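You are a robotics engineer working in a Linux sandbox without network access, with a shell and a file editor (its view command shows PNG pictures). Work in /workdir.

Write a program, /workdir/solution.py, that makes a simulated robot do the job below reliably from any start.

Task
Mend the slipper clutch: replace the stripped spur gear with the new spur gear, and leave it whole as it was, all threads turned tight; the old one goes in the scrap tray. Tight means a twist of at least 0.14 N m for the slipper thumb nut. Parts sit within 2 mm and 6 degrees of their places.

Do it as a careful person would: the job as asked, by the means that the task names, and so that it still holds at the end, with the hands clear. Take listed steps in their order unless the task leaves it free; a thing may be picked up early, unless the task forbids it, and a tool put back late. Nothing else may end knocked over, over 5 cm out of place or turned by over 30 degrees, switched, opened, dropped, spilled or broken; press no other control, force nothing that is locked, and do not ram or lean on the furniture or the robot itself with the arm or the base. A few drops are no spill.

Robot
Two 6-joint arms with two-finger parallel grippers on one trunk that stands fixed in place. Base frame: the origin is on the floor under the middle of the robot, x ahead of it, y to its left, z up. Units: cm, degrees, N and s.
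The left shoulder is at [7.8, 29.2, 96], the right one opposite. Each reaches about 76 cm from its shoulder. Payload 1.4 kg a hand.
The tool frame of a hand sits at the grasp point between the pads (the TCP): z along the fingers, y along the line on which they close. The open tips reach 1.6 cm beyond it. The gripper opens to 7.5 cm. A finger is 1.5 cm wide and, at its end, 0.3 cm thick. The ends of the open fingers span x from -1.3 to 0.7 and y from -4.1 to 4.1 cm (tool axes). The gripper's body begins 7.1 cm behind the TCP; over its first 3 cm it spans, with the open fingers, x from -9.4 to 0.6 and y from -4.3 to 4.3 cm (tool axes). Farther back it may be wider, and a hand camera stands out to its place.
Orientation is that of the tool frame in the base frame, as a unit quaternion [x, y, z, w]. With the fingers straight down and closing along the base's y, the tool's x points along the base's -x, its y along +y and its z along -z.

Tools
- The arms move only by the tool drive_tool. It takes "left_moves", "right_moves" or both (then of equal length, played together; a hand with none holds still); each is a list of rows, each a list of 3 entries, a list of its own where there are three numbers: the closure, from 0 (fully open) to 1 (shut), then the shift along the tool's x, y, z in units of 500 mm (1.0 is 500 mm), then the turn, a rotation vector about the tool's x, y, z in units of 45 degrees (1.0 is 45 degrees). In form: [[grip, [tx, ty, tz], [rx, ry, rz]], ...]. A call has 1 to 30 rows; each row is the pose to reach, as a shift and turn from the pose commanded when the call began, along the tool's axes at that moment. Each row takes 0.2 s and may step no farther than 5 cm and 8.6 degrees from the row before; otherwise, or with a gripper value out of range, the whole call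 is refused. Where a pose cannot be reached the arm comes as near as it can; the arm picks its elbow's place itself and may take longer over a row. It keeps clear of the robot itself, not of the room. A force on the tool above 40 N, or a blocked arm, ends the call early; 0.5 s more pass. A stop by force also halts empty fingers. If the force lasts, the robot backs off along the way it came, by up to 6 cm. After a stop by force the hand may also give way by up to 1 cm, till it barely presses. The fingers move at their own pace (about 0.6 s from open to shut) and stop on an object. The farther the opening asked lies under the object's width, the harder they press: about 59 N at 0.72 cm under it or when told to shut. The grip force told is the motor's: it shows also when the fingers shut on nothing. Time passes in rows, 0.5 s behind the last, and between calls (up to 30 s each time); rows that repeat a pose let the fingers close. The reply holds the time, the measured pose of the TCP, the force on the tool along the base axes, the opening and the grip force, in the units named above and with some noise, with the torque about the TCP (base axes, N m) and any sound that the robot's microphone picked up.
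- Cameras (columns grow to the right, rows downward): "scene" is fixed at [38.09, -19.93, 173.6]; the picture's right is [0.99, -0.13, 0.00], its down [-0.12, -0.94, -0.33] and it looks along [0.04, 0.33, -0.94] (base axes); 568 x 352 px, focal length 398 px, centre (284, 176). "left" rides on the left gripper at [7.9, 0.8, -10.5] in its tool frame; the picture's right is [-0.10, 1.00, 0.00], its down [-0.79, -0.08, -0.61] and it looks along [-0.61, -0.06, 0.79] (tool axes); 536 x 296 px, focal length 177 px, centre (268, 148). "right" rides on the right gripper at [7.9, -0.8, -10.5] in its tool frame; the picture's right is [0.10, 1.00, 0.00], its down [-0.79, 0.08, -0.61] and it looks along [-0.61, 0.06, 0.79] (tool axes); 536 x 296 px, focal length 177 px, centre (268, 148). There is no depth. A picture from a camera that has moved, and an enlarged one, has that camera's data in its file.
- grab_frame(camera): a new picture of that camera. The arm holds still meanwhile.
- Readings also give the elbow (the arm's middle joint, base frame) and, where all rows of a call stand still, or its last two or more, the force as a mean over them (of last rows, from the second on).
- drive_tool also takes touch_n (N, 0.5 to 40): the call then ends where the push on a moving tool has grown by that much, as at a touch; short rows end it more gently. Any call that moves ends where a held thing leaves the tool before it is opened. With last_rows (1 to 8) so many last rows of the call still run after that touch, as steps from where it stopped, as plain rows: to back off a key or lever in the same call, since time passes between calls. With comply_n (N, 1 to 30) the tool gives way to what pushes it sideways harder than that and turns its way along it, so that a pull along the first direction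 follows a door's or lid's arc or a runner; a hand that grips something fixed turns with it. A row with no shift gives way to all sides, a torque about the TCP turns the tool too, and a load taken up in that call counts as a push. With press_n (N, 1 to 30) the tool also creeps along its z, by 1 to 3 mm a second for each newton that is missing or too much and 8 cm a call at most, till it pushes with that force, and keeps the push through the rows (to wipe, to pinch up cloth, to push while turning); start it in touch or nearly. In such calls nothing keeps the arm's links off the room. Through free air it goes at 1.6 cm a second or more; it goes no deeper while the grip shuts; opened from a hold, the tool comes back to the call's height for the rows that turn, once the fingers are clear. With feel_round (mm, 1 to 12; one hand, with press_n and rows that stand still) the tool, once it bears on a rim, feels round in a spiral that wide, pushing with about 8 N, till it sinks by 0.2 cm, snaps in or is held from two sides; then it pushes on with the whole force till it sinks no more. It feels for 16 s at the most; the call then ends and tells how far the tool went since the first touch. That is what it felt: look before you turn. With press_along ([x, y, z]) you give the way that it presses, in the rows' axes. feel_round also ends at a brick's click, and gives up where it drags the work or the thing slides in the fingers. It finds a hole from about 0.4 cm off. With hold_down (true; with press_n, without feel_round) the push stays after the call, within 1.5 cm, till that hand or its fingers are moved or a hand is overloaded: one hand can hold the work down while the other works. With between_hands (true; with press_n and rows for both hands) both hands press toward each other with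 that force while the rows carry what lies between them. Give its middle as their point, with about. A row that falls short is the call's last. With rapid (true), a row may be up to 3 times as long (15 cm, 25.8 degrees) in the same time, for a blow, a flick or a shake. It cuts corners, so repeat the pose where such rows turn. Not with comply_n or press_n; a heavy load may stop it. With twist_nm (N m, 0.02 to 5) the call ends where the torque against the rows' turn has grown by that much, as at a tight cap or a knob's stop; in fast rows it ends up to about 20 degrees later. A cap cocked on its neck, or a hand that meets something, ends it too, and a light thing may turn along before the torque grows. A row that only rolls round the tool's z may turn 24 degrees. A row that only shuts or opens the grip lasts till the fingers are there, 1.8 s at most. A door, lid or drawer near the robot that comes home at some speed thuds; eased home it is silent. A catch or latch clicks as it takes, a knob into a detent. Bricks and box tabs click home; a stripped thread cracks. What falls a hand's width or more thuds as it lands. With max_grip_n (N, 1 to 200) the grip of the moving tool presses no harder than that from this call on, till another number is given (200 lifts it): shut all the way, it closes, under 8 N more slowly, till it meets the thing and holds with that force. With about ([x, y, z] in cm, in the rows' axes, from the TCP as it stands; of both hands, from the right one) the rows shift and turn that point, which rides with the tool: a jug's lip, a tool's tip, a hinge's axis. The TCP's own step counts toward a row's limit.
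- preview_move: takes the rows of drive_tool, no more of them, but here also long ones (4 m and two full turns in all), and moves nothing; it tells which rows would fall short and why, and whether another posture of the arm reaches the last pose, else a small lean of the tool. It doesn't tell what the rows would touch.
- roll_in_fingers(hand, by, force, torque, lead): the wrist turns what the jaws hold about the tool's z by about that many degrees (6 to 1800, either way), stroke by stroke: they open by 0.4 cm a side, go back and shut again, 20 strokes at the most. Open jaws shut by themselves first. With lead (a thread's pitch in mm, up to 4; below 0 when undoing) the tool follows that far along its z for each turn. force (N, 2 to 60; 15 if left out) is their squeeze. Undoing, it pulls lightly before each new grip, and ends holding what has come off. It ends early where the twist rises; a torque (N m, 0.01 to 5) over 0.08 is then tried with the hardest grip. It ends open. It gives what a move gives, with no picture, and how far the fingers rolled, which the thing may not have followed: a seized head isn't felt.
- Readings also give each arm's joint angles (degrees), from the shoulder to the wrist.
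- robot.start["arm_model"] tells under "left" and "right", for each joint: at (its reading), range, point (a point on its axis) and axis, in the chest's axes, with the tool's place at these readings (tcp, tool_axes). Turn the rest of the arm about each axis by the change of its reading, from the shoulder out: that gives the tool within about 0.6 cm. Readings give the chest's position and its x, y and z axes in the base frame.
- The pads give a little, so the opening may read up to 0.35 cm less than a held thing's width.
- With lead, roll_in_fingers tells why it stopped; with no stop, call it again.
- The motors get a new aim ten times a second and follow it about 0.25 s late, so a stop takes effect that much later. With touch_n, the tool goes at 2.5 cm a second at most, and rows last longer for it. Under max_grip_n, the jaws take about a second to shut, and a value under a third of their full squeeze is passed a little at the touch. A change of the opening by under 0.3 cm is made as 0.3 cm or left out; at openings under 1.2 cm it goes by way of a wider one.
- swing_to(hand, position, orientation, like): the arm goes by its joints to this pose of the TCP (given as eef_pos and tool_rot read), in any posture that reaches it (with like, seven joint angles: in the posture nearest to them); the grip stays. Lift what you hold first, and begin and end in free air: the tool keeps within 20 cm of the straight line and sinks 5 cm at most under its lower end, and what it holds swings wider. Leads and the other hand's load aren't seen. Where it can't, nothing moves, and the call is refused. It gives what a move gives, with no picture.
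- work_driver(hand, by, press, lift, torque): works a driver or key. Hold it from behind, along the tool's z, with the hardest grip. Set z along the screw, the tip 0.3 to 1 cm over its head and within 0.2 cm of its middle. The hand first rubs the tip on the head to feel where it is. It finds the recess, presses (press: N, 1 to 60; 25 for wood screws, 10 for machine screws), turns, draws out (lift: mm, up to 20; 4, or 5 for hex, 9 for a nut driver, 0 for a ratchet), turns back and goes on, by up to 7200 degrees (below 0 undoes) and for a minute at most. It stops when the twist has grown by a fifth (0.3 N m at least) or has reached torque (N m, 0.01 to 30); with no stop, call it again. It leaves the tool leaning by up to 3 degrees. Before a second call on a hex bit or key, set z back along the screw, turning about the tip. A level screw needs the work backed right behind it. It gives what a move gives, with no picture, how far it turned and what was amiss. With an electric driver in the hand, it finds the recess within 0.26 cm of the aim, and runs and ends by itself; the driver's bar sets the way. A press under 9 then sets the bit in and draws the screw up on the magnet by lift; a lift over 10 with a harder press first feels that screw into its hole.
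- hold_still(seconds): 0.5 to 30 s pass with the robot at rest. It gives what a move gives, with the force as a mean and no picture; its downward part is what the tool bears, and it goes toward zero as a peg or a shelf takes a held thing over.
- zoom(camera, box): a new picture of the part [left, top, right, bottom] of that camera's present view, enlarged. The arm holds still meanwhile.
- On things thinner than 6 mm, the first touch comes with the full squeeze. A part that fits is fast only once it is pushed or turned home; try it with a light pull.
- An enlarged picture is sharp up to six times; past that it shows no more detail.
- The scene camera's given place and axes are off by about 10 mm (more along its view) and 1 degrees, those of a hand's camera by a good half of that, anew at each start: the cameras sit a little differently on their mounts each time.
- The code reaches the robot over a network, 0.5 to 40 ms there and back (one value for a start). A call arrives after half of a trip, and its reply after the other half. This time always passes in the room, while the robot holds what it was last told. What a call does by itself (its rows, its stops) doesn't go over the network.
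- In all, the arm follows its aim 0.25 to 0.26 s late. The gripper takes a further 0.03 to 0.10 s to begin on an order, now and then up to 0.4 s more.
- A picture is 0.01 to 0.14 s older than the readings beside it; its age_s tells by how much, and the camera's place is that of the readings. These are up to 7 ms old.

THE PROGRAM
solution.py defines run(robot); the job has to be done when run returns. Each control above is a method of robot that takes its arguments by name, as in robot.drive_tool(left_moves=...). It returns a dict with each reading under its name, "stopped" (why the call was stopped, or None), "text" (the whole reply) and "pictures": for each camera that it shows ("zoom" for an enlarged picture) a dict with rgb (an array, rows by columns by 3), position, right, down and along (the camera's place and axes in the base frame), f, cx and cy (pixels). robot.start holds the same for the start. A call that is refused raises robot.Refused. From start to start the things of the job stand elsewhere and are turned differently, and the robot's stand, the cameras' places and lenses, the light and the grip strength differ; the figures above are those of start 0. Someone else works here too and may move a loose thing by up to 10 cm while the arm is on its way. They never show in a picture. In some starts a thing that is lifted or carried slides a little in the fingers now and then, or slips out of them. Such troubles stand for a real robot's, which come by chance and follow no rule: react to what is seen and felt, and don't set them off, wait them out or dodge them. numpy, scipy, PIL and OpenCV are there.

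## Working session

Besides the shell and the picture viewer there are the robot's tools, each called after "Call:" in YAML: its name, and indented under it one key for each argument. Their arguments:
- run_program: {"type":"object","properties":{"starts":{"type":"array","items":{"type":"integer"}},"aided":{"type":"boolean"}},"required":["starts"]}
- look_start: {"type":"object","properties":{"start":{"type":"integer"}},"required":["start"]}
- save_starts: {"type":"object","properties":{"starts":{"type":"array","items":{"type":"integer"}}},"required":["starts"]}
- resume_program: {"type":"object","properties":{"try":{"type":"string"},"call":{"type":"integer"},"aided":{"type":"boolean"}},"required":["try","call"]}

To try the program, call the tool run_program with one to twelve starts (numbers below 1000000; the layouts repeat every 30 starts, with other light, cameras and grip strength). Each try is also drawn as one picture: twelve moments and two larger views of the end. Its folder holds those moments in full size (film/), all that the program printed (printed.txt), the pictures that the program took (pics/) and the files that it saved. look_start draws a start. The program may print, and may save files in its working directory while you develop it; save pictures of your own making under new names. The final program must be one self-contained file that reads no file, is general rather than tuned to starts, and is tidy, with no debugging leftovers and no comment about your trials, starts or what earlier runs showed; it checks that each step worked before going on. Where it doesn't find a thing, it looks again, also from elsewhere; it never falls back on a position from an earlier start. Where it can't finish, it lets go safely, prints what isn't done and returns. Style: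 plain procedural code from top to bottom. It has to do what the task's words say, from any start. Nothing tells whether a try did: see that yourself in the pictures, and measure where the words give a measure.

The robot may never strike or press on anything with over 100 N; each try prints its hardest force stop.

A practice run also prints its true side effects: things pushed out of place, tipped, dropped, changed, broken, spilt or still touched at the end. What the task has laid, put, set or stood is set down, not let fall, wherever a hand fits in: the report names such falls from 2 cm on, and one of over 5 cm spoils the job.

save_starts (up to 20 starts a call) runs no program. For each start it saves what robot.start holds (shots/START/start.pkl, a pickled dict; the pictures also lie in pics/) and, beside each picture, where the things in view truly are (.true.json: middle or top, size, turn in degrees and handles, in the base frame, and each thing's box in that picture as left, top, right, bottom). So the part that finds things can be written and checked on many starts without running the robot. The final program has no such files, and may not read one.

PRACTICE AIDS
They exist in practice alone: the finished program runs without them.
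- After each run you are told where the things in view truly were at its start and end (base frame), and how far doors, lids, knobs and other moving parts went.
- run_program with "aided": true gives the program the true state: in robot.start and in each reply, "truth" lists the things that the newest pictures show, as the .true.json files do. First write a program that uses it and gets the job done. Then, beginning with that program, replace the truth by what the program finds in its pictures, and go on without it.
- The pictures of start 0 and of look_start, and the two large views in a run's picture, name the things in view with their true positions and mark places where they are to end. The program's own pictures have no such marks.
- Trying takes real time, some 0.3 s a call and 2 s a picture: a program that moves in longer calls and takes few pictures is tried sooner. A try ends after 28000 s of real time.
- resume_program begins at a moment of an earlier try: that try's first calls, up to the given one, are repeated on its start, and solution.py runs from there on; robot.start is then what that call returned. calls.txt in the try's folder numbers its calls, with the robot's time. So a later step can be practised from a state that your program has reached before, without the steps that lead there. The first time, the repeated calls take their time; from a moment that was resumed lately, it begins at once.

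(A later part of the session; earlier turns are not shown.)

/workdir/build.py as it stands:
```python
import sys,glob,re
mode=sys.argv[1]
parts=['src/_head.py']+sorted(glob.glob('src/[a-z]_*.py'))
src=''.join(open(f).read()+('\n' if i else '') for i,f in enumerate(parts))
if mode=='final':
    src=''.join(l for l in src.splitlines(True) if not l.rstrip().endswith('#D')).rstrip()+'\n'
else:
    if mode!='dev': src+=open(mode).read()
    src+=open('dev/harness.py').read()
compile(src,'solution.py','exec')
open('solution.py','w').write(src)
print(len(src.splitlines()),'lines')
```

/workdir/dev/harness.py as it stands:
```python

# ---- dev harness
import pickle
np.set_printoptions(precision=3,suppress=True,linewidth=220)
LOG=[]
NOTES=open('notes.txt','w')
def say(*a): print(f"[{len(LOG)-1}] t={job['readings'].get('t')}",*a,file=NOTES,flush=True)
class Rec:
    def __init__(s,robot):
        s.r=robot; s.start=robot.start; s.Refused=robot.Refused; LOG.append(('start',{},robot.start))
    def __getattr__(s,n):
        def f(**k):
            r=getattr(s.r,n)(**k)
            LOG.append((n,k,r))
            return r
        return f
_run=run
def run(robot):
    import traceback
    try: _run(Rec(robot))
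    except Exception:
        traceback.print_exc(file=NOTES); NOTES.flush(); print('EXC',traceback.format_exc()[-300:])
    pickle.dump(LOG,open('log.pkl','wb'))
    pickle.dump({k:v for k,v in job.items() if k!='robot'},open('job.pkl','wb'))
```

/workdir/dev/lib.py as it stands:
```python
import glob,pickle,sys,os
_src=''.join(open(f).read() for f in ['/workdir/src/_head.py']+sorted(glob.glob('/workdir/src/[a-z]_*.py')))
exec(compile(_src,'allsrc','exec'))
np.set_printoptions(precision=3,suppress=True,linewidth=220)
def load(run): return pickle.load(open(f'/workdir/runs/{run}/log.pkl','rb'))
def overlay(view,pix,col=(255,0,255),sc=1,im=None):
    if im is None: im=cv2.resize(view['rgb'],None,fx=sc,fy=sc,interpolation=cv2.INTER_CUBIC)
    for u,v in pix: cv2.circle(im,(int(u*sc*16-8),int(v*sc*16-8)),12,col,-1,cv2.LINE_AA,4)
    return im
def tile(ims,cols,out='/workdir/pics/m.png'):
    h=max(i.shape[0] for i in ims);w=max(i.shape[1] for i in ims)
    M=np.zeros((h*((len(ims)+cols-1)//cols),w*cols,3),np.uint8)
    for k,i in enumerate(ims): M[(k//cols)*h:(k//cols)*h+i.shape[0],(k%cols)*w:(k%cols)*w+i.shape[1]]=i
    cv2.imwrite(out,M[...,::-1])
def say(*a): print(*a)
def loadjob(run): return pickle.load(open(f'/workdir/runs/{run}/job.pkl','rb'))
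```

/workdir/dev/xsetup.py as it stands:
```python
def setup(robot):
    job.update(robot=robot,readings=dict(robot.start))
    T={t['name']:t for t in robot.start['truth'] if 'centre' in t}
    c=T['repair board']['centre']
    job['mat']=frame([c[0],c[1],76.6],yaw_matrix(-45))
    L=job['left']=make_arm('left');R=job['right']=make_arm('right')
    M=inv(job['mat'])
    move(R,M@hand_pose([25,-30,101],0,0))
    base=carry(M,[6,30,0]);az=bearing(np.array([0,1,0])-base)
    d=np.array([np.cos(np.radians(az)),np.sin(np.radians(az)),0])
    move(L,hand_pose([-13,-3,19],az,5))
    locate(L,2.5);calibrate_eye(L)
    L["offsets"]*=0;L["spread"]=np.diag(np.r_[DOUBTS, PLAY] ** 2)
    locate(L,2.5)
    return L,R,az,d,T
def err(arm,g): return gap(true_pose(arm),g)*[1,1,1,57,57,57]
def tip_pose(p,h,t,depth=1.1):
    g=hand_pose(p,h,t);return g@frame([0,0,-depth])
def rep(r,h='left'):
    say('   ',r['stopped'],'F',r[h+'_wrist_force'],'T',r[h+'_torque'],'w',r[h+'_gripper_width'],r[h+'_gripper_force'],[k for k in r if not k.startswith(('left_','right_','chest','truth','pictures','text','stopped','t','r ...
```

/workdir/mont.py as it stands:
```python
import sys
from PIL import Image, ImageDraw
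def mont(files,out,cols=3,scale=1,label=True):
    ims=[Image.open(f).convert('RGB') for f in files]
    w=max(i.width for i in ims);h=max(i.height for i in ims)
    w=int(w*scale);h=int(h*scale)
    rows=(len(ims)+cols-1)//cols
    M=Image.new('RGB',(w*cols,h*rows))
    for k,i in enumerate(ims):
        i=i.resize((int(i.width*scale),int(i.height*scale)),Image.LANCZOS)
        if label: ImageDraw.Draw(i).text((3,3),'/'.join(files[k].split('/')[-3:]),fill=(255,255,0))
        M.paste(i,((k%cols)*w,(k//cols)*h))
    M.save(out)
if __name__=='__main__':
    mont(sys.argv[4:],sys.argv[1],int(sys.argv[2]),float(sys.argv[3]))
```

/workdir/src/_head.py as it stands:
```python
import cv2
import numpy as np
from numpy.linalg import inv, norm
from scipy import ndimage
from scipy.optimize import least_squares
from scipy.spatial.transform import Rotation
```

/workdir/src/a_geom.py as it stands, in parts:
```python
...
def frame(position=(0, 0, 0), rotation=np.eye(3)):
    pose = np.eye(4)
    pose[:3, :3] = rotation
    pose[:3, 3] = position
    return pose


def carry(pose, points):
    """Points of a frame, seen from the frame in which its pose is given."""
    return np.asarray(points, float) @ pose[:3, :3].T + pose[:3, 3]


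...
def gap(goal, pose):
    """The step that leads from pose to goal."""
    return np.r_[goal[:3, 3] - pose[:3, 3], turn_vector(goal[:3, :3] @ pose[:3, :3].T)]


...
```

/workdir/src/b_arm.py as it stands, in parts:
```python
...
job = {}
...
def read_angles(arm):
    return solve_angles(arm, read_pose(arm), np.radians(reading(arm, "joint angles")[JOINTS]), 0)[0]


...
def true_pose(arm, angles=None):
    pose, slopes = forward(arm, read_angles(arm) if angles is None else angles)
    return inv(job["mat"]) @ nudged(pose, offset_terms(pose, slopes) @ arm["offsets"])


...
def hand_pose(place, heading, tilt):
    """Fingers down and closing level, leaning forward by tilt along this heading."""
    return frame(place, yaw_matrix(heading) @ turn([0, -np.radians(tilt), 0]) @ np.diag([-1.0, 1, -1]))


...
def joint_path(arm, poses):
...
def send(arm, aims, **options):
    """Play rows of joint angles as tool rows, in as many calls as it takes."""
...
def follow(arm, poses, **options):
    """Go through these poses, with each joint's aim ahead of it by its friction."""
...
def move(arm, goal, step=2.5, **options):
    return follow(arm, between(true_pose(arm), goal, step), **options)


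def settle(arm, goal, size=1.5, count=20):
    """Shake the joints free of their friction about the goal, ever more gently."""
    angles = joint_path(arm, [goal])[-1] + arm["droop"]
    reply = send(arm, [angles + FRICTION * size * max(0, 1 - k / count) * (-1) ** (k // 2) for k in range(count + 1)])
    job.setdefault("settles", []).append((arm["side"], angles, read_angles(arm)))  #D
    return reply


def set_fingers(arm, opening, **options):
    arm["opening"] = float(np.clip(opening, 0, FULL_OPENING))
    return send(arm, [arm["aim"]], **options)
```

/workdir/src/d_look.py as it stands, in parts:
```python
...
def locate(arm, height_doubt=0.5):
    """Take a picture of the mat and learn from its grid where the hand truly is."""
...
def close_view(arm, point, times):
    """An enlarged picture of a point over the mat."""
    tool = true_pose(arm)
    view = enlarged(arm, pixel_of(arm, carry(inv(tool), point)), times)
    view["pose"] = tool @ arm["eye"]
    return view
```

```bash
cd /workdir/runs/012_start3/pics; python3 ../../../mont.py /workdir/pics/m.png 3 1 012_zoom.png 016_zoom.png 019_zoom.png 025_zoom.png 026_zoom.png 029_zoom.png 031_zoom.png 032_zoom.png 035_zoom.png 038_zoom.png 041_zoom.png; cat ../calls.txt | tail -12
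```

```text
23 22.1 s zoom
24 26.4 s drive_tool
25 26.4 s zoom
26 28.3 s drive_tool
27 28.3 s zoom
28 28.4 s zoom
29 89.2 s roll_in_fingers
30 89.2 s zoom
31 161.6 s roll_in_fingers
32 161.6 s zoom
33 191.0 s roll_in_fingers
34 191.0 s zoom
```

View /workdir/pics/m.png

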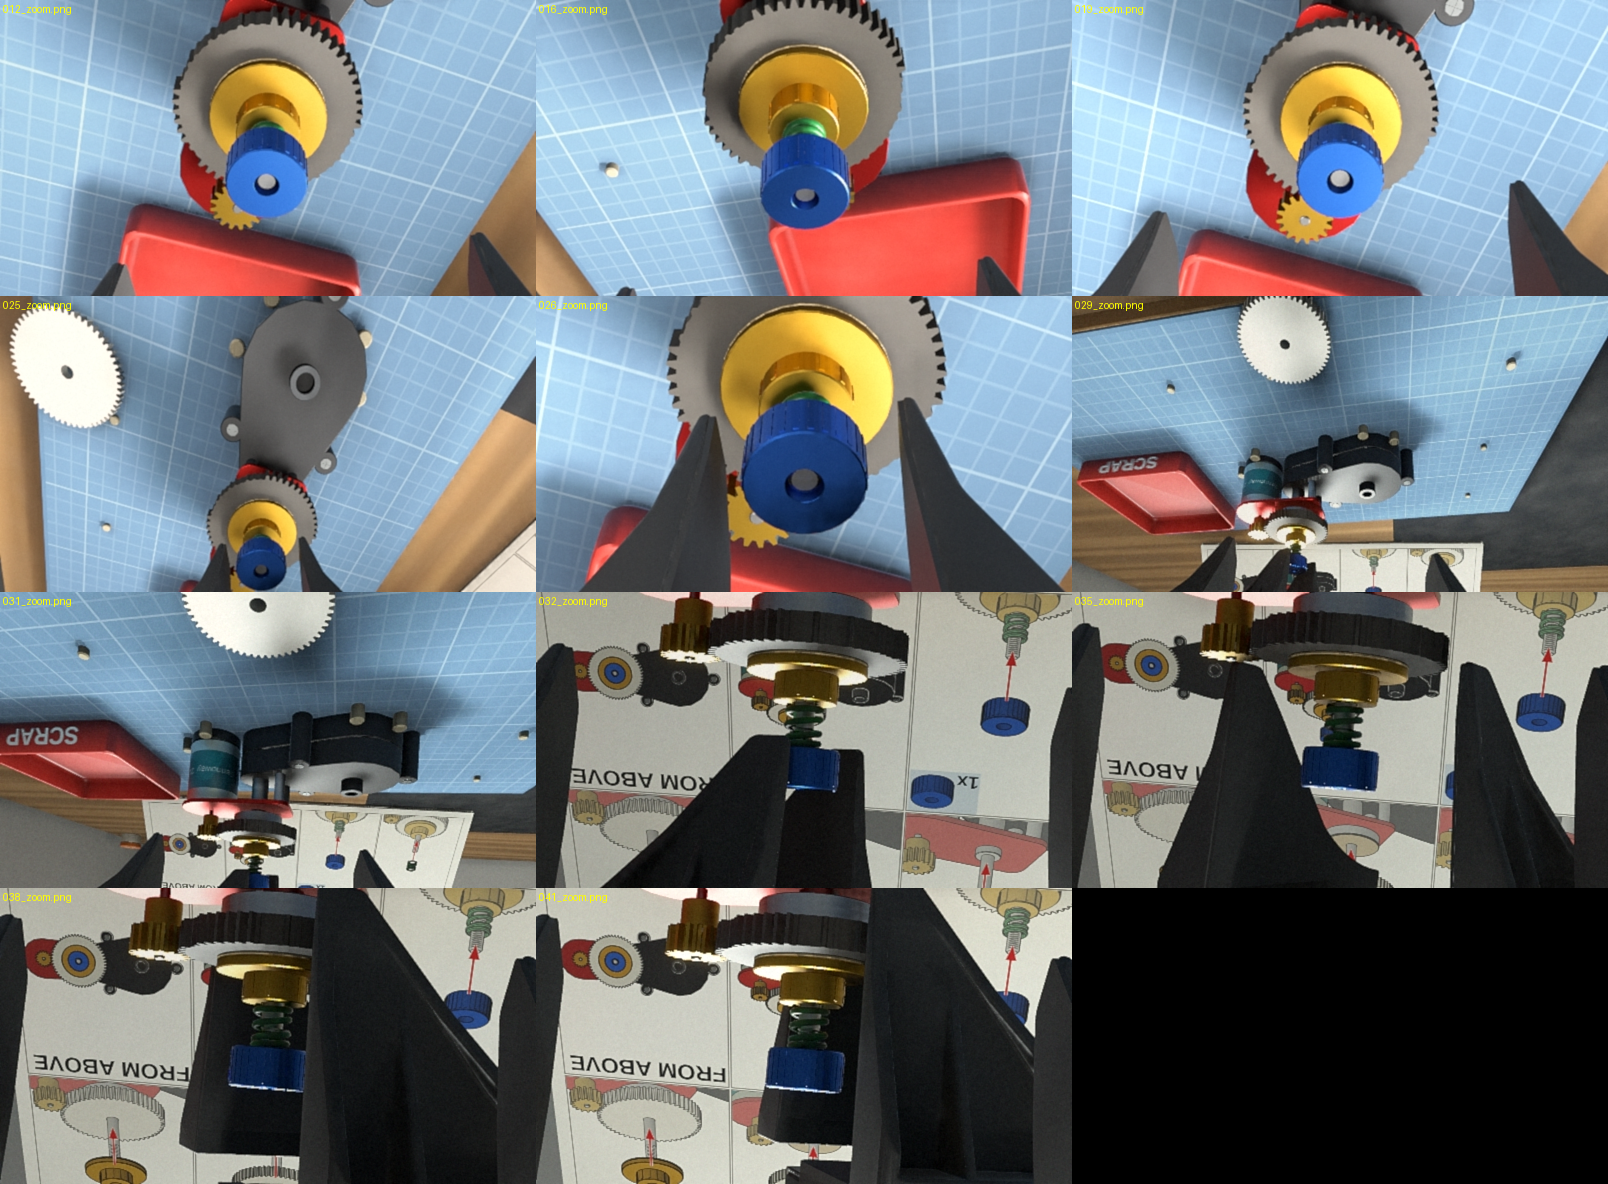

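```bash
cd /workdir; cat >> dev/xsetup.py <<'E'
def tr(*names):
    return [(t['name'][-8:],np.round(carry(inv(job['mat']),t['centre']),2).tolist(),t['yaw'],t['tilt']) for t in job['readings']['truth'] if 'centre' in t and any(n in t['name'] for n in names)]
def tz(name):
    return [carry(inv(job['mat']),t['centre']) for t in job['readings']['truth'] if 'centre' in t and name in t['name']][0]
def arc(p,h0,h1,t,rise=0):
    n=int(np.ceil(abs(h1-h0)/7));sh=np.cumsum([.3,.6]+[1]*n+[.6,.3]);sh=sh/sh[-1]
    return [tip_pose(p+[0,0,rise*s],h0+(h1-h0)*s,t) for s in sh]
def servo(arm,g,n=2):
    for k in range(n):
        q=joint_path(arm,[g])[-1]
        settle(arm,g);arm['droop']+=0.6*(q-read_angles(arm));locate(arm);say('err',err(arm,g),np.degrees(arm['droop']))
E
cat > dev/x2.py <<'E'
def run(robot):
    L,R,az,d,T=setup(robot)
    S=np.array([0,1,0.]);t=15
    for h in (50,0,-50):
        g=tip_pose(S+[0,0,13],az+h,t);move(L,g);say('err',err(L,g));locate(L)
    servo(L,g,3)
    set_fingers(L,3.2)
    g=tip_pose(S+[0,0,10.3],az-50,t);move(L,g,1);say('err',err(L,g));locate(L)
    move(R,hand_pose([2,-16,18],90,35));locate(R,2.5)
    move(R,hand_pose([2,-13,11],90,50));locate(R,1.5)
    close_view(R,S+[0,0,9.5],6)
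    for k in range(40):
        p=S+[0,0,tz('nut')[2]]
        r=set_fingers(L,0,max_grip_n=30);rep(r);say('shut',tr('nut','trans'))
        r=follow(L,arc(p,az-50,az+50,t,0.025));rep(r);say('turned',err(L,tip_pose(p,az+50,t)),tr('nut','trans'))
        if k%4==0:
            locate(L);close_view(R,S+[0,0,9.5],6)
        if p[2]>11.15: break
        r=set_fingers(L,3.2);say('open',tr('nut','trans'))
        r=follow(L,arc(p,az+50,az-50,t));say('back',err(L,tip_pose(p,az-50,t)),tr('nut'))
        if k%4==0: locate(L)
    close_view(R,S+[0,0,9.5],6)
E
cat dev/xsetup.py dev/x2.py > /tmp/x.py; python3 build.py /tmp/x.py
```

```text
618 lines
```

Call:
run_program:
  starts: [3]
  aided: true

```text
start 3: the program ran to its end; ended at 435 s after 219 calls; force stops 34, the hardest at 48 N; side effects: slipper worn is still touched; picture: runs/013_start3/film.png
truly, at the start (base frame, cm): new spur gear middle [31.5, 10.0, 77.0], turned -51.0 degrees; outer slipper plate middle [41.5, 16.8, 84.5], turned -45.0 degrees; slipper thumb nut middle [41.5, 16.8, 86.9], turned -45.0 degrees; stripped spur gear middle [41.5, 16.8, 83.5], turned -45.0 degrees; scrap tray top [53.5, 7.6, 77.0], turned -45.0 degrees; transmission middle [39.8, 18.5, 81.9], turned -45.0 degrees; repair board middle [40.8, 16.1, 76.2], turned -45.0 degrees; slipper leaflet middle [62.9, 37.4, 88.3], turned -52.0 degrees; scrap tray middle [53.5, 7.6, 77.8], turned -45.0 degrees
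truly, at the end (base frame, cm): inner slipper plate middle [41.6, 16.6, 82.7], turned 67.0 degrees; new spur gear middle [31.6, 9.9, 77.0], turned -51.0 degrees; outer slipper plate middle [41.7, 16.7, 84.5], turned 106.0 degrees; stripped spur gear middle [41.7, 16.7, 83.5], turned 83.0 degrees; scrap tray top [53.7, 7.5, 77.0], turned -45.0 degrees; transmission middle [39.9, 18.4, 82.0], turned -45.0 degrees; repair board middle [40.9, 16.0, 76.2], turned -45.0 degrees; scrap tray middle [53.7, 7.5, 77.8], turned -45.0 degrees; slipper leaflet middle [62.9, 37.4, 88.3], turned -52.0 degrees
```

```bash
cd /workdir; cut -c1-230 runs/013_start3/notes.txt | head -60; grep -E 'open' runs/013_start3/notes.txt | cut -c1-150; tail -5 runs/013_start3/notes.txt
```

```text
[3] t=4.9 locate left [-0.896  0.524  1.388 -1.532  2.464 -2.794]
[7] t=7.6 eye left [ 0.604  0.221 -1.431  0.002 -0.016 -0.003] 0.9428571428571428
[8] t=7.6 locate left [-0.316  0.487 -0.161 -1.889  3.374 -3.107]
[9] t=10.8 err [-0.143 -0.067 -0.32  -0.342  0.518 -0.171]
[10] t=10.8 locate left [-0.331  0.614  0.251  0.177  1.244  0.037]
[11] t=13.8 err [-0.017  0.151 -0.023  0.044 -0.004  0.131]
[12] t=13.8 locate left [ 0.031  0.203 -0.127  0.351  0.32  -0.132]
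[13] t=16.9 err [-0.214 -0.015 -0.334 -0.04   0.497  0.045]
[14] t=16.9 locate left [ 0.006  0.147  0.06  -0.101  0.242  0.076]
[16] t=21.7 locate left [-0.087  0.093 -0.015  0.009 -0.012  0.069]
[16] t=21.7 err [-0.187  0.098 -0.144 -0.015  0.368 -0.076] [ 0.009 -0.111 -0.027 -0.091 -0.06   0.119]
[18] t=26.5 locate left [-0.012  0.041 -0.003  0.001 -0.032  0.017]
[18] t=26.5 err [ 0.026 -0.031 -0.004  0.095 -0.077  0.086] [-0.084 -0.063 -0.096  0.007 -0.115 -0.002]
[20] t=31.4 locate left [ 0.068 -0.129  0.021  0.039 -0.034 -0.145]
[20] t=31.4 err [ 0.09  -0.144 -0.102 -0.257  0.017 -0.265] [-0.039 -0.211 -0.068  0.009  0.044  0.088]
[22] t=34.4 err [ 0.008  0.065  0.04   0.287  0.126 -0.069]
[23] t=34.4 locate left [ 0.084 -0.01   0.001 -0.154 -0.111 -0.133]
[25] t=38.2 locate right [-0.604  0.448  0.157  0.856  2.756 -3.57 ]
[27] t=40.0 locate right [-0.271 -0.157  0.223 -0.329  0.606  0.483]
[29] t=41.4     None F [-1.0, -0.2, 1.1] T [0.07, -0.01, 0.0] w 1.98 26.2 []
[29] t=41.4 shut [('humb nut', [0.07, 1.06, 10.4], -45.0, 0), ('smission', [-2.4, 0.99, 5.4], -45.0, 0)]
[30] t=45.8     None F [-2.6, 1.2, 0.5] T [0.0, 0.07, -0.09] w 1.98 26.1 []
[30] t=45.8 turned [ 0.012 -0.211 -0.053 -0.438  0.196 -0.187] [('humb nut', [-0.0, 0.99, 10.4], 55.0, 0), ('smission', [-2.4, 0.99, 5.3], -45.0, 0)]
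[31] t=45.8 locate left [-0.012  0.216  0.041  0.034 -0.084  0.113]
[33] t=46.8 open [('humb nut', [-0.0, 0.99, 10.4], 55.0, 0), ('smission', [-2.4, 0.99, 5.3], -45.0, 0)]
[34] t=51.2 back [-0.165 -0.01  -0.172  0.035  0.446  0.376] [('humb nut', [-0.0, 0.99, 10.4], 55.0, 0)]
[35] t=51.2 locate left [ 0.004 -0.09  -0.052  0.078  0.157 -0.161]
[36] t=52.4     None F [-7.4, 1.9, -0.3] T [-0.02, -0.1, 0.03] w 2.0 26.9 []
[36] t=52.4 shut [('humb nut', [0.07, 0.92, 10.4], 55.0, 0), ('smission', [-2.33, 0.92, 5.4], -45.0, 0)]
[37] t=56.8     None F [-4.2, 3.3, -0.6] T [-0.18, -0.05, -0.02] w 2.0 26.1 []
[37] t=56.8 turned [ 0.013 -0.164 -0.342 -0.484  0.447 -0.075] [('humb nut', [0.07, 0.92, 10.4], 155.0, 0), ('smission', [-2.33, 0.92, 5.4], -45.0, 0)]
[38] t=57.7 open [('humb nut', [0.07, 0.92, 10.4], 155.0, 0), ('smission', [-2.33, 0.92, 5.3], -45.0, 0)]
[39] t=62.1 back [-0.127  0.031 -0.112 -0.26   0.513  0.2  ] [('humb nut', [0.07, 0.92, 10.4], 155.0, 0)]
[40] t=63.4     None F [-2.0, 0.4, -0.4] T [0.0, -0.1, 0.0] w 1.98 27.6 []
[40] t=63.4 shut [('humb nut', [0.07, 0.92, 10.4], 155.0, 0), ('smission', [-2.33, 0.92, 5.4], -45.0, 0)]
[41] t=67.8     None F [-4.9, 3.6, -1.2] T [-0.22, -0.07, -0.06] w 1.96 26.4 []
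[41] t=67.8 turned [-0.023 -0.254 -0.114 -0.485  0.21  -0.213] [('humb nut', [0.07, 0.92, 10.4], -107.0, 0), ('smission', [-2.33, 0.92, 5.3], -45.0, 0)]
[42] t=68.7 open [('humb nut', [0.07, 0.92, 10.4], -107.0, 0), ('smission', [-2.33, 0.92, 5.3], -45.0, 0)]
[43] t=73.0 back [-0.139  0.028 -0.17  -0.35   0.473 -0.059] [('humb nut', [0.07, 0.92, 10.4], -107.0, 0)]
[44] t=74.4     None F [-3.5, 1.0, 1.0] T [0.01, -0.07, 0.05] w 1.96 25.9 []
[44] t=74.4 shut [('humb nut', [0.07, 0.92, 10.4], -107.0, 0), ('smission', [-2.33, 0.92, 5.4], -45.0, 0)]
[45] t=78.8     None F [-7.2, 2.9, -2.6] T [-0.18, -0.22, -0.05] w 1.96 25.8 []
[45] t=78.8 turned [-0.062 -0.15  -0.183 -0.66   0.144 -0.11 ] [('humb nut', [0.07, 0.92, 10.4], -7.0, 0), ('smission', [-2.33, 0.92, 5.4], -45.0, 0)]
[46] t=79.8 open [('humb nut', [0.07, 0.92, 10.4], -7.0, 0), ('smission', [-2.33, 0.92, 5.3], -45.0, 0)]
[47] t=84.1 back [-0.216 -0.025 -0.199 -0.112  0.334  0.384] [('humb nut', [0.07, 0.92, 10.4], -7.0, 0)]
[48] t=85.5     None F [-2.3, -0.3, -0.6] T [-0.02, 0.02, 0.0] w 1.98 26.2 []
[48] t=85.5 shut [('humb nut', [0.07, 0.92, 10.4], -7.0, 0), ('smission', [-2.33, 0.92, 5.4], -45.0, 0)]
[49] t=90.0     None F [0.9, 0.0, -0.5] T [-0.17, -0.03, -0.07] w 1.96 27.7 []
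[49] t=90.0 turned [-0.052 -0.238 -0.154 -0.324  0.267 -0.316] [('humb nut', [0.07, 0.92, 10.5], 94.0, 0), ('smission', [-2.33, 0.92, 5.3], -45.0, 0)]
[50] t=90.0 locate left [ 0.022  0.047  0.009 -0.243 -0.032  0.133]
[52] t=91.0 open [('humb nut', [0.07, 0.92, 10.5], 94.0, 0), ('smission', [-2.33, 0.92, 5.3], -45.0, 0)]
[53] t=95.4 back [-0.138 -0.015 -0.157 -0.071  0.157  0.064] [('humb nut', [0.07, 0.92, 10.5], 94.0, 0)]
[54] t=95.4 locate left [-0.011 -0.06   0.005  0.056  0.117  0.026]
[55] t=96.8     None F [-0.6, -0.7, 1.5] T [0.07, -0.08, 0.05] w 2.0 26.1 []
[55] t=96.8 shut [('humb nut', [0.07, 0.92, 10.5], 94.0, 0), ('smission', [-2.33, 0.92, 5.4], -45.0, 0)]
[56] t=101.2     None F [-2.8, 2.0, -1.5] T [-0.09, -0.07, -0.08] w 2.0 26.1 []
[56] t=101.2 turned [-0.003 -0.17  -0.229 -0.407  0.365 -0.163] [('humb nut', [0.07, 0.92, 10.5], -166.0, 0), ('smission', [-2.33, 0.92, 5.3], -45.0, 0)]
[57] t=102.1 open [('humb nut', [0.07, 0.92, 10.5], -166.0, 0), ('smission', [-2.33, 0.92, 5.3], -45.0, 0)]
[58] t=106.5 back [-0.118  0.082 -0.262 -0.009  0.652  0.429] [('humb nut', [0.07, 0.92, 10.5], -166.0, 0)]
[59] t=107.8     None F [-5.1, 0.5, 0.4] T [0.01, -0.08, 0.0] w 2.0 26.3 []
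[33] t=46.8 open [('humb nut', [-0.0, 0.99, 10.4], 55.0, 0), ('smission', [-2.4, 0.99, 5.3], -45.0, 0)]
[38] t=57.7 open [('humb nut', [0.07, 0.92, 10.4], 155.0, 0), ('smission', [-2.33, 0.92, 5.3], -45.0, 0)]
[42] t=68.7 open [('humb nut', [0.07, 0.92, 10.4], -107.0, 0), ('smission', [-2.33, 0.92, 5.3], -45.0, 0)]
[46] t=79.8 open [('humb nut', [0.07, 0.92, 10.4], -7.0, 0), ('smission', [-2.33, 0.92, 5.3], -45.0, 0)]
[52] t=91.0 open [('humb nut', [0.07, 0.92, 10.5], 94.0, 0), ('smission', [-2.33, 0.92, 5.3], -45.0, 0)]
[57] t=102.1 open [('humb nut', [0.07, 0.92, 10.5], -166.0, 0), ('smission', [-2.33, 0.92, 5.3], -45.0, 0)]
[61] t=113.1 open [('humb nut', [0.07, 0.92, 10.5], -68.0, 0), ('smission', [-2.33, 0.92, 5.3], -45.0, 0)]
[65] t=124.4 open [('humb nut', [0.07, 0.92, 10.6], 32.0, 0), ('smission', [-2.33, 0.92, 5.3], -45.0, 0)]
[71] t=135.5 open [('humb nut', [0.07, 0.92, 10.6], 133.0, 0), ('smission', [-2.33, 0.92, 5.3], -45.0, 0)]
[76] t=146.6 open [('humb nut', [0.07, 0.92, 10.6], -126.0, 0), ('smission', [-2.33, 0.92, 5.3], -45.0, 0)]
[80] t=157.4 open [('humb nut', [0.07, 0.92, 10.6], -27.0, 0), ('smission', [-2.33, 0.92, 5.3], -45.0, 0)]
[84] t=168.2 open [('humb nut', [0.07, 0.92, 10.7], 71.0, 0), ('smission', [-2.33, 0.92, 5.3], -45.0, 0)]
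[90] t=179.3 open [('humb nut', [-0.0, 0.99, 10.7], 172.0, 0), ('smission', [-2.4, 0.99, 5.4], -44.0, 0)]
[95] t=190.3 open [('humb nut', [0.07, 0.92, 10.7], -85.0, 0), ('smission', [-2.33, 0.92, 5.4], -44.0, 0)]
[99] t=201.3 open [('humb nut', [0.07, 0.92, 10.7], 16.0, 0), ('smission', [-2.33, 0.92, 5.3], -45.0, 0)]
[103] t=212.1 open [('humb nut', [0.07, 0.92, 10.8], 114.0, 0), ('smission', [-2.33, 0.92, 5.3], -45.0, 0)]
[109] t=223.4 open [('humb nut', [0.07, 0.92, 10.8], -148.0, 0), ('smission', [-2.33, 0.92, 5.3], -45.0, 0)]
[114] t=234.4 open [('humb nut', [0.07, 0.92, 10.8], -46.0, 0), ('smission', [-2.33, 0.92, 5.3], -45.0, 0)]
[118] t=245.4 open [('humb nut', [0.07, 0.92, 10.9], 55.0, 0), ('smission', [-2.33, 0.92, 5.3], -45.0, 0)]
[122] t=256.4 open [('humb nut', [0.07, 0.92, 10.9], 155.0, 0), ('smission', [-2.33, 0.92, 5.3], -45.0, 0)]
[128] t=267.4 open [('humb nut', [0.07, 0.92, 10.9], -107.0, 0), ('smission', [-2.33, 0.92, 5.3], -45.0, 0)]
[133] t=278.5 open [('humb nut', [-0.0, 0.99, 10.9], -7.0, 0), ('smission', [-2.33, 0.92, 5.3], -45.0, 0)]
[137] t=289.5 open [('humb nut', [-5.02, 20.01, -1.0], -65.0, 176), ('smission', [-2.33, 0.92, 5.3], -45.0, 0)]
[141] t=298.3 open [('humb nut', [-5.02, 20.01, -1.1], -65.0, 180), ('smission', [-2.4, 0.99, 5.3], -45.0, 0)]
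[147] t=306.0 open [('humb nut', [-5.02, 20.01, -1.1], -65.0, 180), ('smission', [-2.4, 0.99, 5.3], -45.0, 0)]
[152] t=312.8 open [('humb nut', [-5.02, 20.01, -1.1], -65.0, 180), ('smission', [-2.4, 0.99, 5.3], -45.0, 0)]
[156] t=319.8 open [('humb nut', [-5.02, 20.01, -1.1], -65.0, 180), ('smission', [-2.33, 0.92, 5.3], -45.0, 0)]
[160] t=331.1 open [('humb nut', [-5.02, 20.01, -1.1], -65.0, 180), ('smission', [-2.4, 0.99, 5.3], -45.0, 0)]
[166] t=338.9 open [('humb nut', [-5.02, 20.01, -1.1], -65.0, 180), ('smission', [-2.4, 0.99, 5.3], -45.0, 0)]
[171] t=347.1 open [('humb nut', [-5.02, 20.01, -1.1], -65.0, 180), ('smission', [-2.4, 0.99, 5.3], -45.0, 0)]
[175] t=354.9 open [('humb nut', [-5.02, 20.01, -1.1], -65.0, 180), ('smission', [-2.4, 0.99, 5.3], -45.0, 0)]
[179] t=362.7 open [('humb nut', [-5.02, 20.01, -1.1], -65.0, 180), ('smission', [-2.4, 0.99, 5.3], -45.0, 0)]
[185] t=371.1 open [('humb nut', [-5.02, 20.01, -1.1], -65.0, 180), ('smission', [-2.33, 0.92, 5.4], -46.0, 1)]
[190] t=379.2 open [('humb nut', [-5.02, 20.01, -1.1], -65.0, 180), ('smission', [-2.26, 0.99, 5.4], -45.0, 0)]
[194] t=387.2 open [('humb nut', [-5.02, 20.01, -1.1], -65.0, 180), ('smission', [-2.33, 1.06, 5.3], -45.0, 0)]
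[198] t=395.7 open [('humb nut', [-5.02, 20.01, -1.1], -65.0, 180), ('smission', [-2.33, 1.06, 5.3], -45.0, 0)]
[204] t=405.0 open [('humb nut', [-5.02, 20.01, -1.1], -65.0, 180), ('smission', [-2.33, 1.06, 5.3], -45.0, 0)]
[209] t=416.1 open [('humb nut', [-5.02, 20.01, -1.1], -65.0, 180), ('smission', [-2.33, 1.06, 5.3], -45.0, 0)]
[213] t=424.4 open [('humb nut', [-5.02, 20.01, -1.1], -65.0, 180), ('smission', [-2.26, 0.99, 5.3], -45.0, 0)]
[217] t=432.3 open [('humb nut', [-5.02, 20.01, -1.1], -65.0, 180), ('smission', [-2.26, 0.99, 5.4], -45.0, 0)]
[215] t=428.6 shut [('humb nut', [-5.02, 20.01, -1.1], -65.0, 180), ('smission', [-2.26, 1.13, 5.4], -45.0, 1)]
[216] t=431.4     stopped in row 12 (left hand): the force on the tool passed its limit at 43 N (the readings are from after the stop); the commanded pose is now the measured one F [1.4, 2.7, 3.2] T [-0.22, 0.0, 0.26] w 0.44 27.8 ['stops so far']
[216] t=431.4 turned [ -7.031  -4.124   5.118 -25.463  -2.847 -63.436] [('humb nut', [-5.02, 20.01, -1.1], -65.0, 180), ('smission', [-2.19, 0.92, 5.4], -45.0, 1)]
[217] t=432.3 open [('humb nut', [-5.02, 20.01, -1.1], -65.0, 180), ('smission', [-2.26, 0.99, 5.4], -45.0, 0)]
[218] t=434.7 back [-5.929 -5.713  4.879  2.326 19.53  78.791] [('humb nut', [-5.02, 20.01, -1.1], -65.0, 180)]
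```

```bash
cd /workdir; grep -E '^\[(12[89]|13[0-7])\]' runs/013_start3/notes.txt | cut -c1-200; cat > /tmp/a.py <<'E'
exec(open('dev/lib.py').read())
L=load('013_start3')
ims=[]
for i,(n,k,r) in enumerate(L):
    if n=='zoom' and k['camera']=='right' and k['box'][2]-k['box'][0]<100 and i<170: ims.append(r['pictures']['zoom']['rgb'][::-1,::-1])
tile(ims[:9],3)
E
python3 /tmp/a.py
```

```text
[128] t=267.4 open [('humb nut', [0.07, 0.92, 10.9], -107.0, 0), ('smission', [-2.33, 0.92, 5.3], -45.0, 0)]
[129] t=271.8 back [-0.055  0.028 -0.249 -0.153  0.376  0.259] [('humb nut', [0.07, 0.92, 10.9], -107.0, 0)]
[130] t=271.8 locate left [ 0.026 -0.036 -0.02   0.116  0.012  0.093]
[131] t=273.2     None F [-2.1, -0.2, 0.2] T [-0.02, -0.02, 0.01] w 1.94 27.3 []
[131] t=273.2 shut [('humb nut', [0.07, 0.92, 10.9], -107.0, 0), ('smission', [-2.33, 0.92, 5.4], -45.0, 0)]
[132] t=277.6     None F [-4.9, 2.2, 0.6] T [-0.04, -0.03, -0.05] w 1.94 27.1 []
[132] t=277.6 turned [-0.008 -0.019 -0.221 -0.226  0.215 -0.194] [('humb nut', [-0.0, 0.99, 11.0], -7.0, 1), ('smission', [-2.33, 0.92, 5.3], -45.0, 0)]
[133] t=278.5 open [('humb nut', [-0.0, 0.99, 10.9], -7.0, 0), ('smission', [-2.33, 0.92, 5.3], -45.0, 0)]
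[134] t=282.9 back [-0.167  0.006 -0.14  -0.103  0.613  0.223] [('humb nut', [-0.0, 0.99, 10.9], -7.0, 0)]
[135] t=284.2     None F [-1.4, 0.6, -0.7] T [0.08, 0.01, 0.02] w 1.96 26.2 []
[135] t=284.2 shut [('humb nut', [0.07, 0.92, 11.0], -2.0, 0), ('smission', [-2.33, 0.92, 5.3], -45.0, 0)]
[136] t=288.5     None F [-1.7, 2.0, 1.1] T [-0.05, -0.01, -0.06] w 1.96 25.7 []
[136] t=288.5 turned [ 0.013 -0.006  0.074  0.104  0.306 -0.151] [('humb nut', [0.07, 1.2, 11.3], 98.0, 1), ('smission', [-2.33, 0.92, 5.3], -45.0, 0)]
[137] t=289.5 open [('humb nut', [-5.02, 20.01, -1.0], -65.0, 176), ('smission', [-2.33, 0.92, 5.3], -45.0, 0)]
```

View /workdir/pics/m.png

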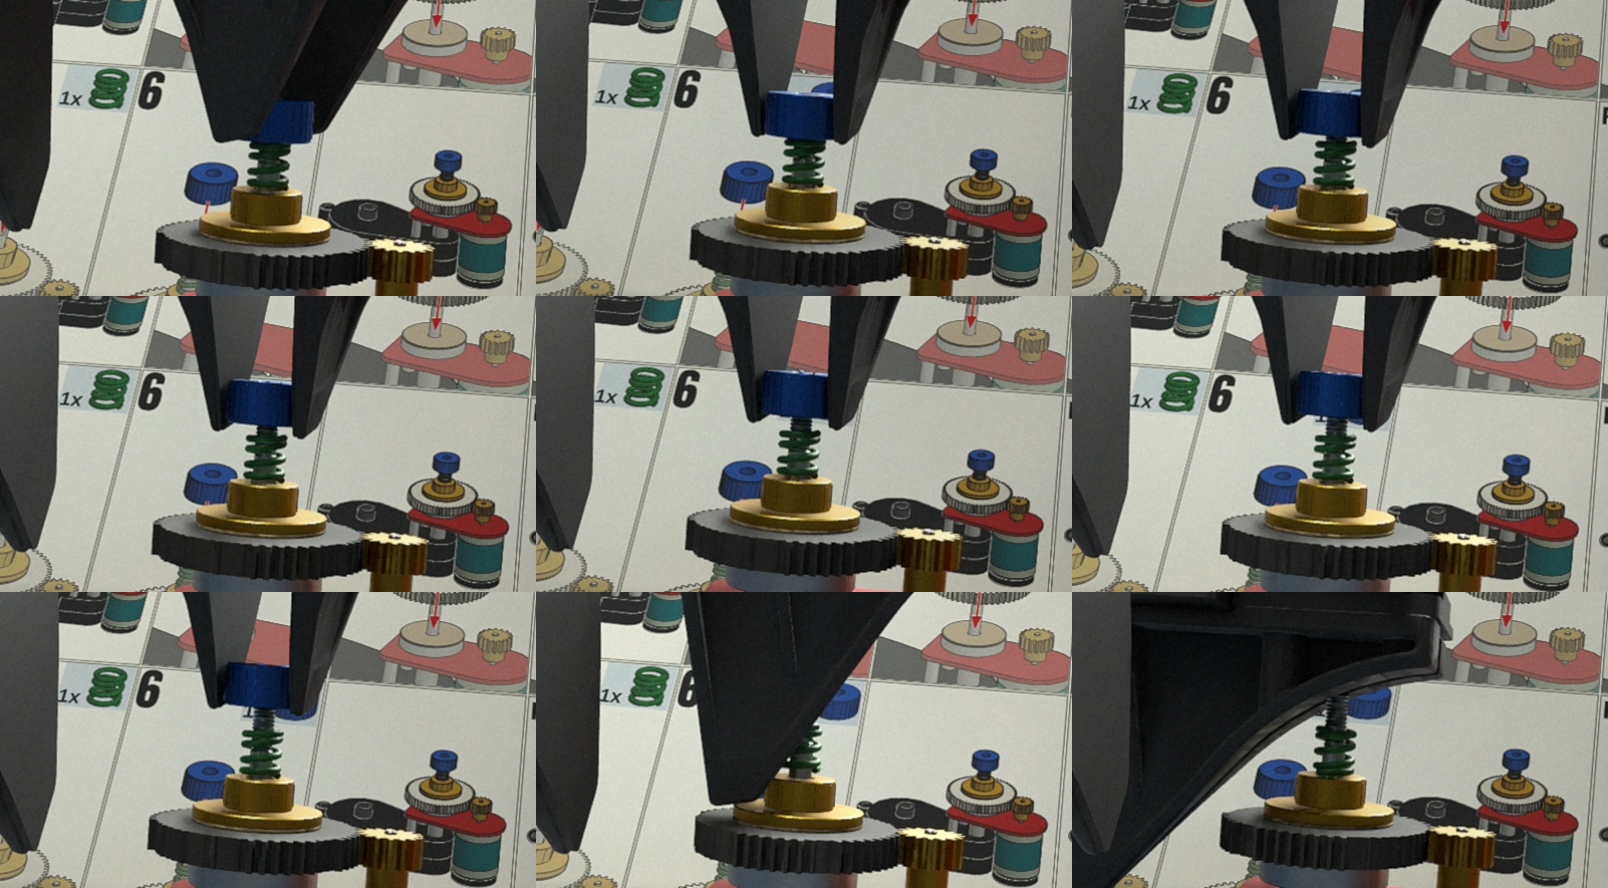

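```bash
cd /workdir; cat > dev/t_fr.py <<'E'
exec(open('dev/lib.py').read())
import sys
Jb=loadjob(sys.argv[1]);a,b=int(sys.argv[2]),int(sys.argv[3])
for i,(side,path,aims,q,st) in list(enumerate(Jb['moves']))[a:b]:
    p=np.degrees(path);print(i,side[0],'last',np.round(p[-1]-p[-3],1),'aim-meas',np.round(np.degrees(aims[-1]-q),2),'meas-des',np.round(np.degrees(q-path[-1]),2),st and 'STOP')
for s in Jb.get('settles',[]): print('settle',np.round(np.degrees(s[1]-s[2]),2))
E
python3 dev/t_fr.py 013_start3 0 22;  python3 dev/t_fr.py 012_start3 0 9
```

```text
0 r last [-7.6 -1.   0.9  0.1  0.1 -7.5] aim-meas [-0.14 -0.4   0.42  0.42  0.26 -0.53] meas-des [-0.16 -0.6  -0.07 -0.02  0.34  0.18] None
1 l last [ 4.2 -0.8  4.2 -4.6 -0.3 -1.8] aim-meas [ 0.11 -1.01  0.9  -0.58 -0.63 -0.62] meas-des [ 0.19  0.01 -0.55  0.18  0.03  0.27] None
2 l last [ 0.7  3.  -2.5 -0.6  2.1  7.6] aim-meas [ 0.35  0.62 -0.55 -0.39  0.76  0.55] meas-des [-0.05  0.38  0.2  -0.01 -0.16 -0.2 ] None
3 l last [-0.  -0.1  0.1 -0.3 -1.8 -6.3] aim-meas [-0.09 -1.09  0.41 -0.35 -0.62 -0.26] meas-des [-0.21  0.09 -0.06 -0.05  0.02 -0.09] None
4 l last [-0.   0.4 -0.6  1.5 -1.2 -6.5] aim-meas [-0.26  0.82 -0.87  0.62 -0.77 -0.33] meas-des [-0.04  0.18  0.52 -0.22  0.17 -0.02] None
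5 l last [-0.1  0.6  1.5 -2.1  0.  -0. ] aim-meas [-0.4   0.75  0.43 -0.51  0.33 -0.2 ] meas-des [ 0.06  0.04 -0.15  0.12  0.31 -0.06] None
6 r last [ 2.5  4.  -2.  -5.1  0.5 -2.3] aim-meas [ 0.15  0.69 -0.62 -1.05  0.33 -0.35] meas-des [ 0.15  0.31  0.27  0.65  0.27 -0.  ] None
7 r last [ -0.2   2.9   6.7 -15.3   0.2  -2.2] aim-meas [-0.09  0.78  0.9  -1.27  0.59 -0.4 ] meas-des [-0.21  0.22 -0.55  0.87  0.01  0.05] None
8 l last [ 0.   0.3 -0.5  1.2  1.   5.4] aim-meas [ 0.1   0.57 -0.3   0.14  0.97  0.41] meas-des [ 0.16  0.22 -0.12  0.27 -0.32  0.03] None
9 l last [-0.   0.3 -0.5  1.2 -1.  -5.4] aim-meas [-0.35  0.66 -0.65  0.44 -0.84 -0.62] meas-des [ 0.01  0.13  0.23 -0.03  0.28  0.35] None
10 l last [ 0.   0.3 -0.5  1.2  1.   5.4] aim-meas [ 0.14  0.11 -0.35  0.38  0.9   0.35] meas-des [ 0.12  0.68 -0.07  0.02 -0.26  0.09] None
11 l last [-0.   0.3 -0.5  1.2 -1.  -5.4] aim-meas [-0.2   0.42 -0.17 -0.05 -0.54 -0.33] meas-des [-0.14  0.36 -0.25  0.46 -0.01  0.06] None
12 l last [ 0.   0.3 -0.5  1.2  1.   5.4] aim-meas [ 0.08  0.6  -0.49  0.26  1.01  0.41] meas-des [ 0.18  0.19  0.07  0.15 -0.36  0.03] None
13 l last [-0.   0.3 -0.5  1.2 -1.  -5.4] aim-meas [-0.15  0.39 -0.26  0.02 -0.39 -0.03] meas-des [-0.19  0.4  -0.15  0.39 -0.16 -0.23] None
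14 l last [ 0.   0.3 -0.5  1.2  1.   5.4] aim-meas [ 0.34  0.54 -0.57  0.42  1.22  0.54] meas-des [-0.08  0.25  0.15 -0.01 -0.57 -0.1 ] None
15 l last [-0.   0.3 -0.5  1.2 -1.  -5.4] aim-meas [-0.25  0.78 -0.88  0.58 -0.64 -0.55] meas-des [-0.09  0.01  0.46 -0.17  0.09  0.29] None
16 l last [ 0.   0.3 -0.5  1.2  1.   5.4] aim-meas [ 0.04  0.63 -0.62  0.4   0.85  0.5 ] meas-des [ 0.22  0.16  0.2   0.01 -0.21 -0.06] None
17 l last [-0.   0.3 -0.5  1.2 -1.  -5.4] aim-meas [-0.27  0.8  -0.8   0.61 -0.55 -0.26] meas-des [-0.07 -0.01  0.39 -0.2  -0.   -0.01] None
18 l last [ 0.1  0.3 -0.5  1.2  1.   5.4] aim-meas [ 0.12  0.32 -0.37  0.32  0.88  0.43] meas-des [ 0.14  0.47 -0.05  0.09 -0.23  0.01] None
19 l last [-0.   0.3 -0.5  1.2 -1.  -5.4] aim-meas [-0.27  0.25 -0.3   0.28 -0.88 -0.58] meas-des [-0.07  0.54 -0.12  0.13  0.32  0.32] None
20 l last [ 0.1  0.3 -0.5  1.2  1.   5.4] aim-meas [ 0.13  0.59 -0.7   0.59  1.15  0.42] meas-des [ 0.13  0.2   0.28 -0.18 -0.5   0.02] None
21 l last [-0.   0.3 -0.5  1.2 -1.  -5.4] aim-meas [-0.22  0.64 -0.57  0.37 -0.78 -0.34] meas-des [-0.12  0.15  0.15  0.04  0.23  0.08] None
settle [ 0.02 -0.19 -0.04 -0.15 -0.1   0.2 ]
settle [-0.15 -0.03 -0.14  0.07 -0.15 -0.08]
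settle [-0.01 -0.31 -0.05  0.01  0.15  0.15]
0 r last [-7.6 -1.   0.9  0.1  0.1 -7.5] aim-meas [-0.11 -0.53  0.44  0.3   0.26 -0.27] meas-des [-0.19 -0.47 -0.09  0.1   0.34 -0.08] None
1 l last [ 4.2 -0.8  4.2 -4.6 -0.3 -1.8] aim-meas [ 0.17 -0.91  0.76 -0.43 -0.64 -0.56] meas-des [ 0.13 -0.09 -0.41  0.03  0.04  0.21] None
2 l last [ 0.6  4.5 -4.9 -1.4  0.3  1.2] aim-meas [ 0.25  0.75 -0.75 -0.45  0.43  0.27] meas-des [0.05 0.25 0.4  0.05 0.17 0.08] None
3 l last [-0.4 -1.2  2.3 -2.2 -2.7 -6.1] aim-meas [-0.37 -1.22  0.87 -0.94 -0.64 -0.47] meas-des [ 0.07  0.22 -0.52  0.54  0.04  0.12] None
4 l last [-0.   3.6 -4.8  4.7  1.2  5.2] aim-meas [-0.12  0.67 -0.66  0.51  0.51  0.4 ] meas-des [-0.18  0.33  0.31 -0.11  0.09 -0.05] None
5 l last [-0.   0.5  1.6 -2.2  0.  -0.1] aim-meas [-0.28  0.9   0.02 -0.26  0.54 -0.23] meas-des [-0.02  0.1   0.33 -0.14  0.06 -0.12] None
6 r last [ 2.3  4.8 -4.3 -2.8  1.6 -1.4] aim-meas [ 0.4   0.76 -0.76 -0.67  0.57 -0.31] meas-des [-0.1   0.24  0.41  0.27  0.03 -0.04] None
7 r last [ -0.6   2.1   4.8 -11.3   2.2  -2.3] aim-meas [-0.19  0.83  0.42 -0.55  0.44 -0.27] meas-des [-0.11  0.17 -0.07  0.15  0.16 -0.08] None
settle [-0.09 -0.24 -0.26  0.07 -0.09  0.07]
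```

```bash
cd /workdir; cat >> dev/xsetup.py <<'E'
def tip(p,h,t): return hand_pose(np.array(p,float)+[0,0,0.6*np.sin(np.radians(t))],h,t)@frame([0,0,-1.6])
def arc(p,h0,h1,t,rise=0):
    n=int(np.ceil(abs(h1-h0)/7.5));sh=np.cumsum([.5]+[1]*n+[.5]);sh=sh/sh[-1]
    return [tip(p+[0,0,rise*s],h0+(h1-h0)*s,t) for s in sh]
def up(arm,z,step=1.5):
    g=true_pose(arm);g[2,3]+=z;return move(arm,g,step)
def fine(arm,g):
    for k in range(3):
        e=gap(g,true_pose(arm))
        if norm(e[:3])<0.1: break
        q=joint_path(arm,[g])[-1]
        send(arm,[arm['aim']+q-read_angles(arm)])
    say('fine',k,err(arm,g))
E
cat > dev/x3.py <<'E'
def run(robot):
    L,R,az,d,T=setup(robot)
    S=np.array([0,1,0.]);t=15;Z=np.array([0,0,1.])
    for h in (60,0,-60):
        g=tip(S+12.5*Z,az+h,t);move(L,g);locate(L);close_view(L,S+9*Z,5)
    set_fingers(L,3.0)
    g=tip(S+9.7*Z,az-60,t);move(L,g,1);fine(L,g);locate(L)
    n=19
    for k in range(n):
        p=S+Z*(9.7+min(0.6,k/30))
        set_fingers(L,0,max_grip_n=20)
        follow(L,arc(p,az-60,az+60,t,0.03 if k<17 else -0.03));say('turned',tr('nut'))
        if k==n-1: break
        set_fingers(L,3.0)
        follow(L,arc(p,az+60,az-60,t))
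    def put(name,spot,low,w,h=az):
        locate(L);close_view(L,carry(true_pose(L),[0,0,1.3]),6)
        g=true_pose(L);g[2,3]=14.5;rep(move(L,g,0.8));locate(L);close_view(L,carry(true_pose(L),[0,0,1.3]),6);say('lifted',tr(name,'trans'))
        move(L,tip(np.r_[spot[:2],13],h,t));move(L,tip(spot+Z*(low+1),h,t));locate(L);close_view(L,carry(true_pose(L),[0,0,1.3]),6)
        rep(move(L,tip(spot+Z*(low-0.15),h,t),0.3));say('down',tr(name));set_fingers(L,w);say('open',tr(name))
        move(L,tip(spot+Z*3.5,h,t),1);locate(L);close_view(L,spot+Z*.6,6);say('left',tr(name))
        move(L,tip(np.r_[spot[:2],13],h,t))
    def take(name,p,w,h=az):
        move(L,tip(np.r_[p[:2],13],h,t));set_fingers(L,w);locate(L);close_view(L,p+Z*.6,5)
        if p[2]<3: move(L,tip(p+Z*2.5,h,t));locate(L);close_view(L,p+Z*.6,5)
        g=tip(p,h,t);move(L,g,1);fine(L,g);locate(L);close_view(L,p+Z*.6,6)
        rep(set_fingers(L,0,max_grip_n=20));say('took',tr(name))
    put('nut',np.array([-12.5,-5,0]),0.15,3.2)
    take('spring',S+8.65*Z,2.4);put('spring',np.array([-13,4.5,0]),0.15,2.4)
    take('outer',S+7.8*Z,3.0);put('outer',np.array([-7,9,0]),0.5,3.0)
    take('stripped',S+6.5*Z,6.6,0);put('stripped',np.array([15.5,3,0.4]),0.1,6.4,0)
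    for h in (-30,30):
        move(L,tip(S+13*Z,az+h,t));locate(L);close_view(L,S+8.5*Z,5);close_view(L,S+10.7*Z,6)
    p=tz('new');p[2]=0.1
    take('new',p,6.6,-20)
    up(L,12);move(L,tip(S+11.5*Z,0,t));locate(L);close_view(L,S+11.5*Z,4)
E
cat dev/xsetup.py dev/x3.py > /tmp/x.py; python3 build.py /tmp/x.py
```

```text
645 lines
```

Call:
run_program:
  starts: [3]
  aided: true

```text
start 3: the program ran to its end; ended at 324 s after 213 calls; force stops 0; side effects: slipper spur is still touched; picture: runs/014_start3/film.png
truly, at the start (base frame, cm): new spur gear middle [31.5, 10.0, 77.0], turned -51.0 degrees; outer slipper plate middle [41.5, 16.8, 84.5], turned -45.0 degrees; slipper thumb nut middle [41.5, 16.8, 86.9], turned -45.0 degrees; stripped spur gear middle [41.5, 16.8, 83.5], turned -45.0 degrees; scrap tray top [53.5, 7.6, 77.0], turned -45.0 degrees; transmission middle [39.8, 18.5, 81.9], turned -45.0 degrees; repair board middle [40.8, 16.1, 76.2], turned -45.0 degrees; slipper leaflet middle [62.9, 37.4, 88.3], turned -52.0 degrees; scrap tray middle [53.5, 7.6, 77.8], turned -45.0 degrees
truly, at the end (base frame, cm): inner slipper plate middle [41.5, 16.7, 82.7], turned -45.0 degrees; new spur gear middle [41.2, 16.9, 88.4], turned -31.0 degrees; outer slipper plate middle [42.0, 27.3, 77.2], turned -46.0 degrees; slipper thumb nut middle [28.2, 21.4, 77.1], turned 1.0 degrees; stripped spur gear middle [53.7, 7.2, 77.4], turned -51.0 degrees; scrap tray top [53.5, 7.6, 77.0], turned -45.0 degrees; transmission middle [39.8, 18.4, 81.9], turned -45.0 degrees; repair board middle [40.8, 16.0, 76.2], turned -45.0 degrees; scrap tray middle [53.5, 7.6, 77.8], turned -45.0 degrees; slipper leaflet middle [62.9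, 37.4, 88.3], turned -52.0 degrees
```

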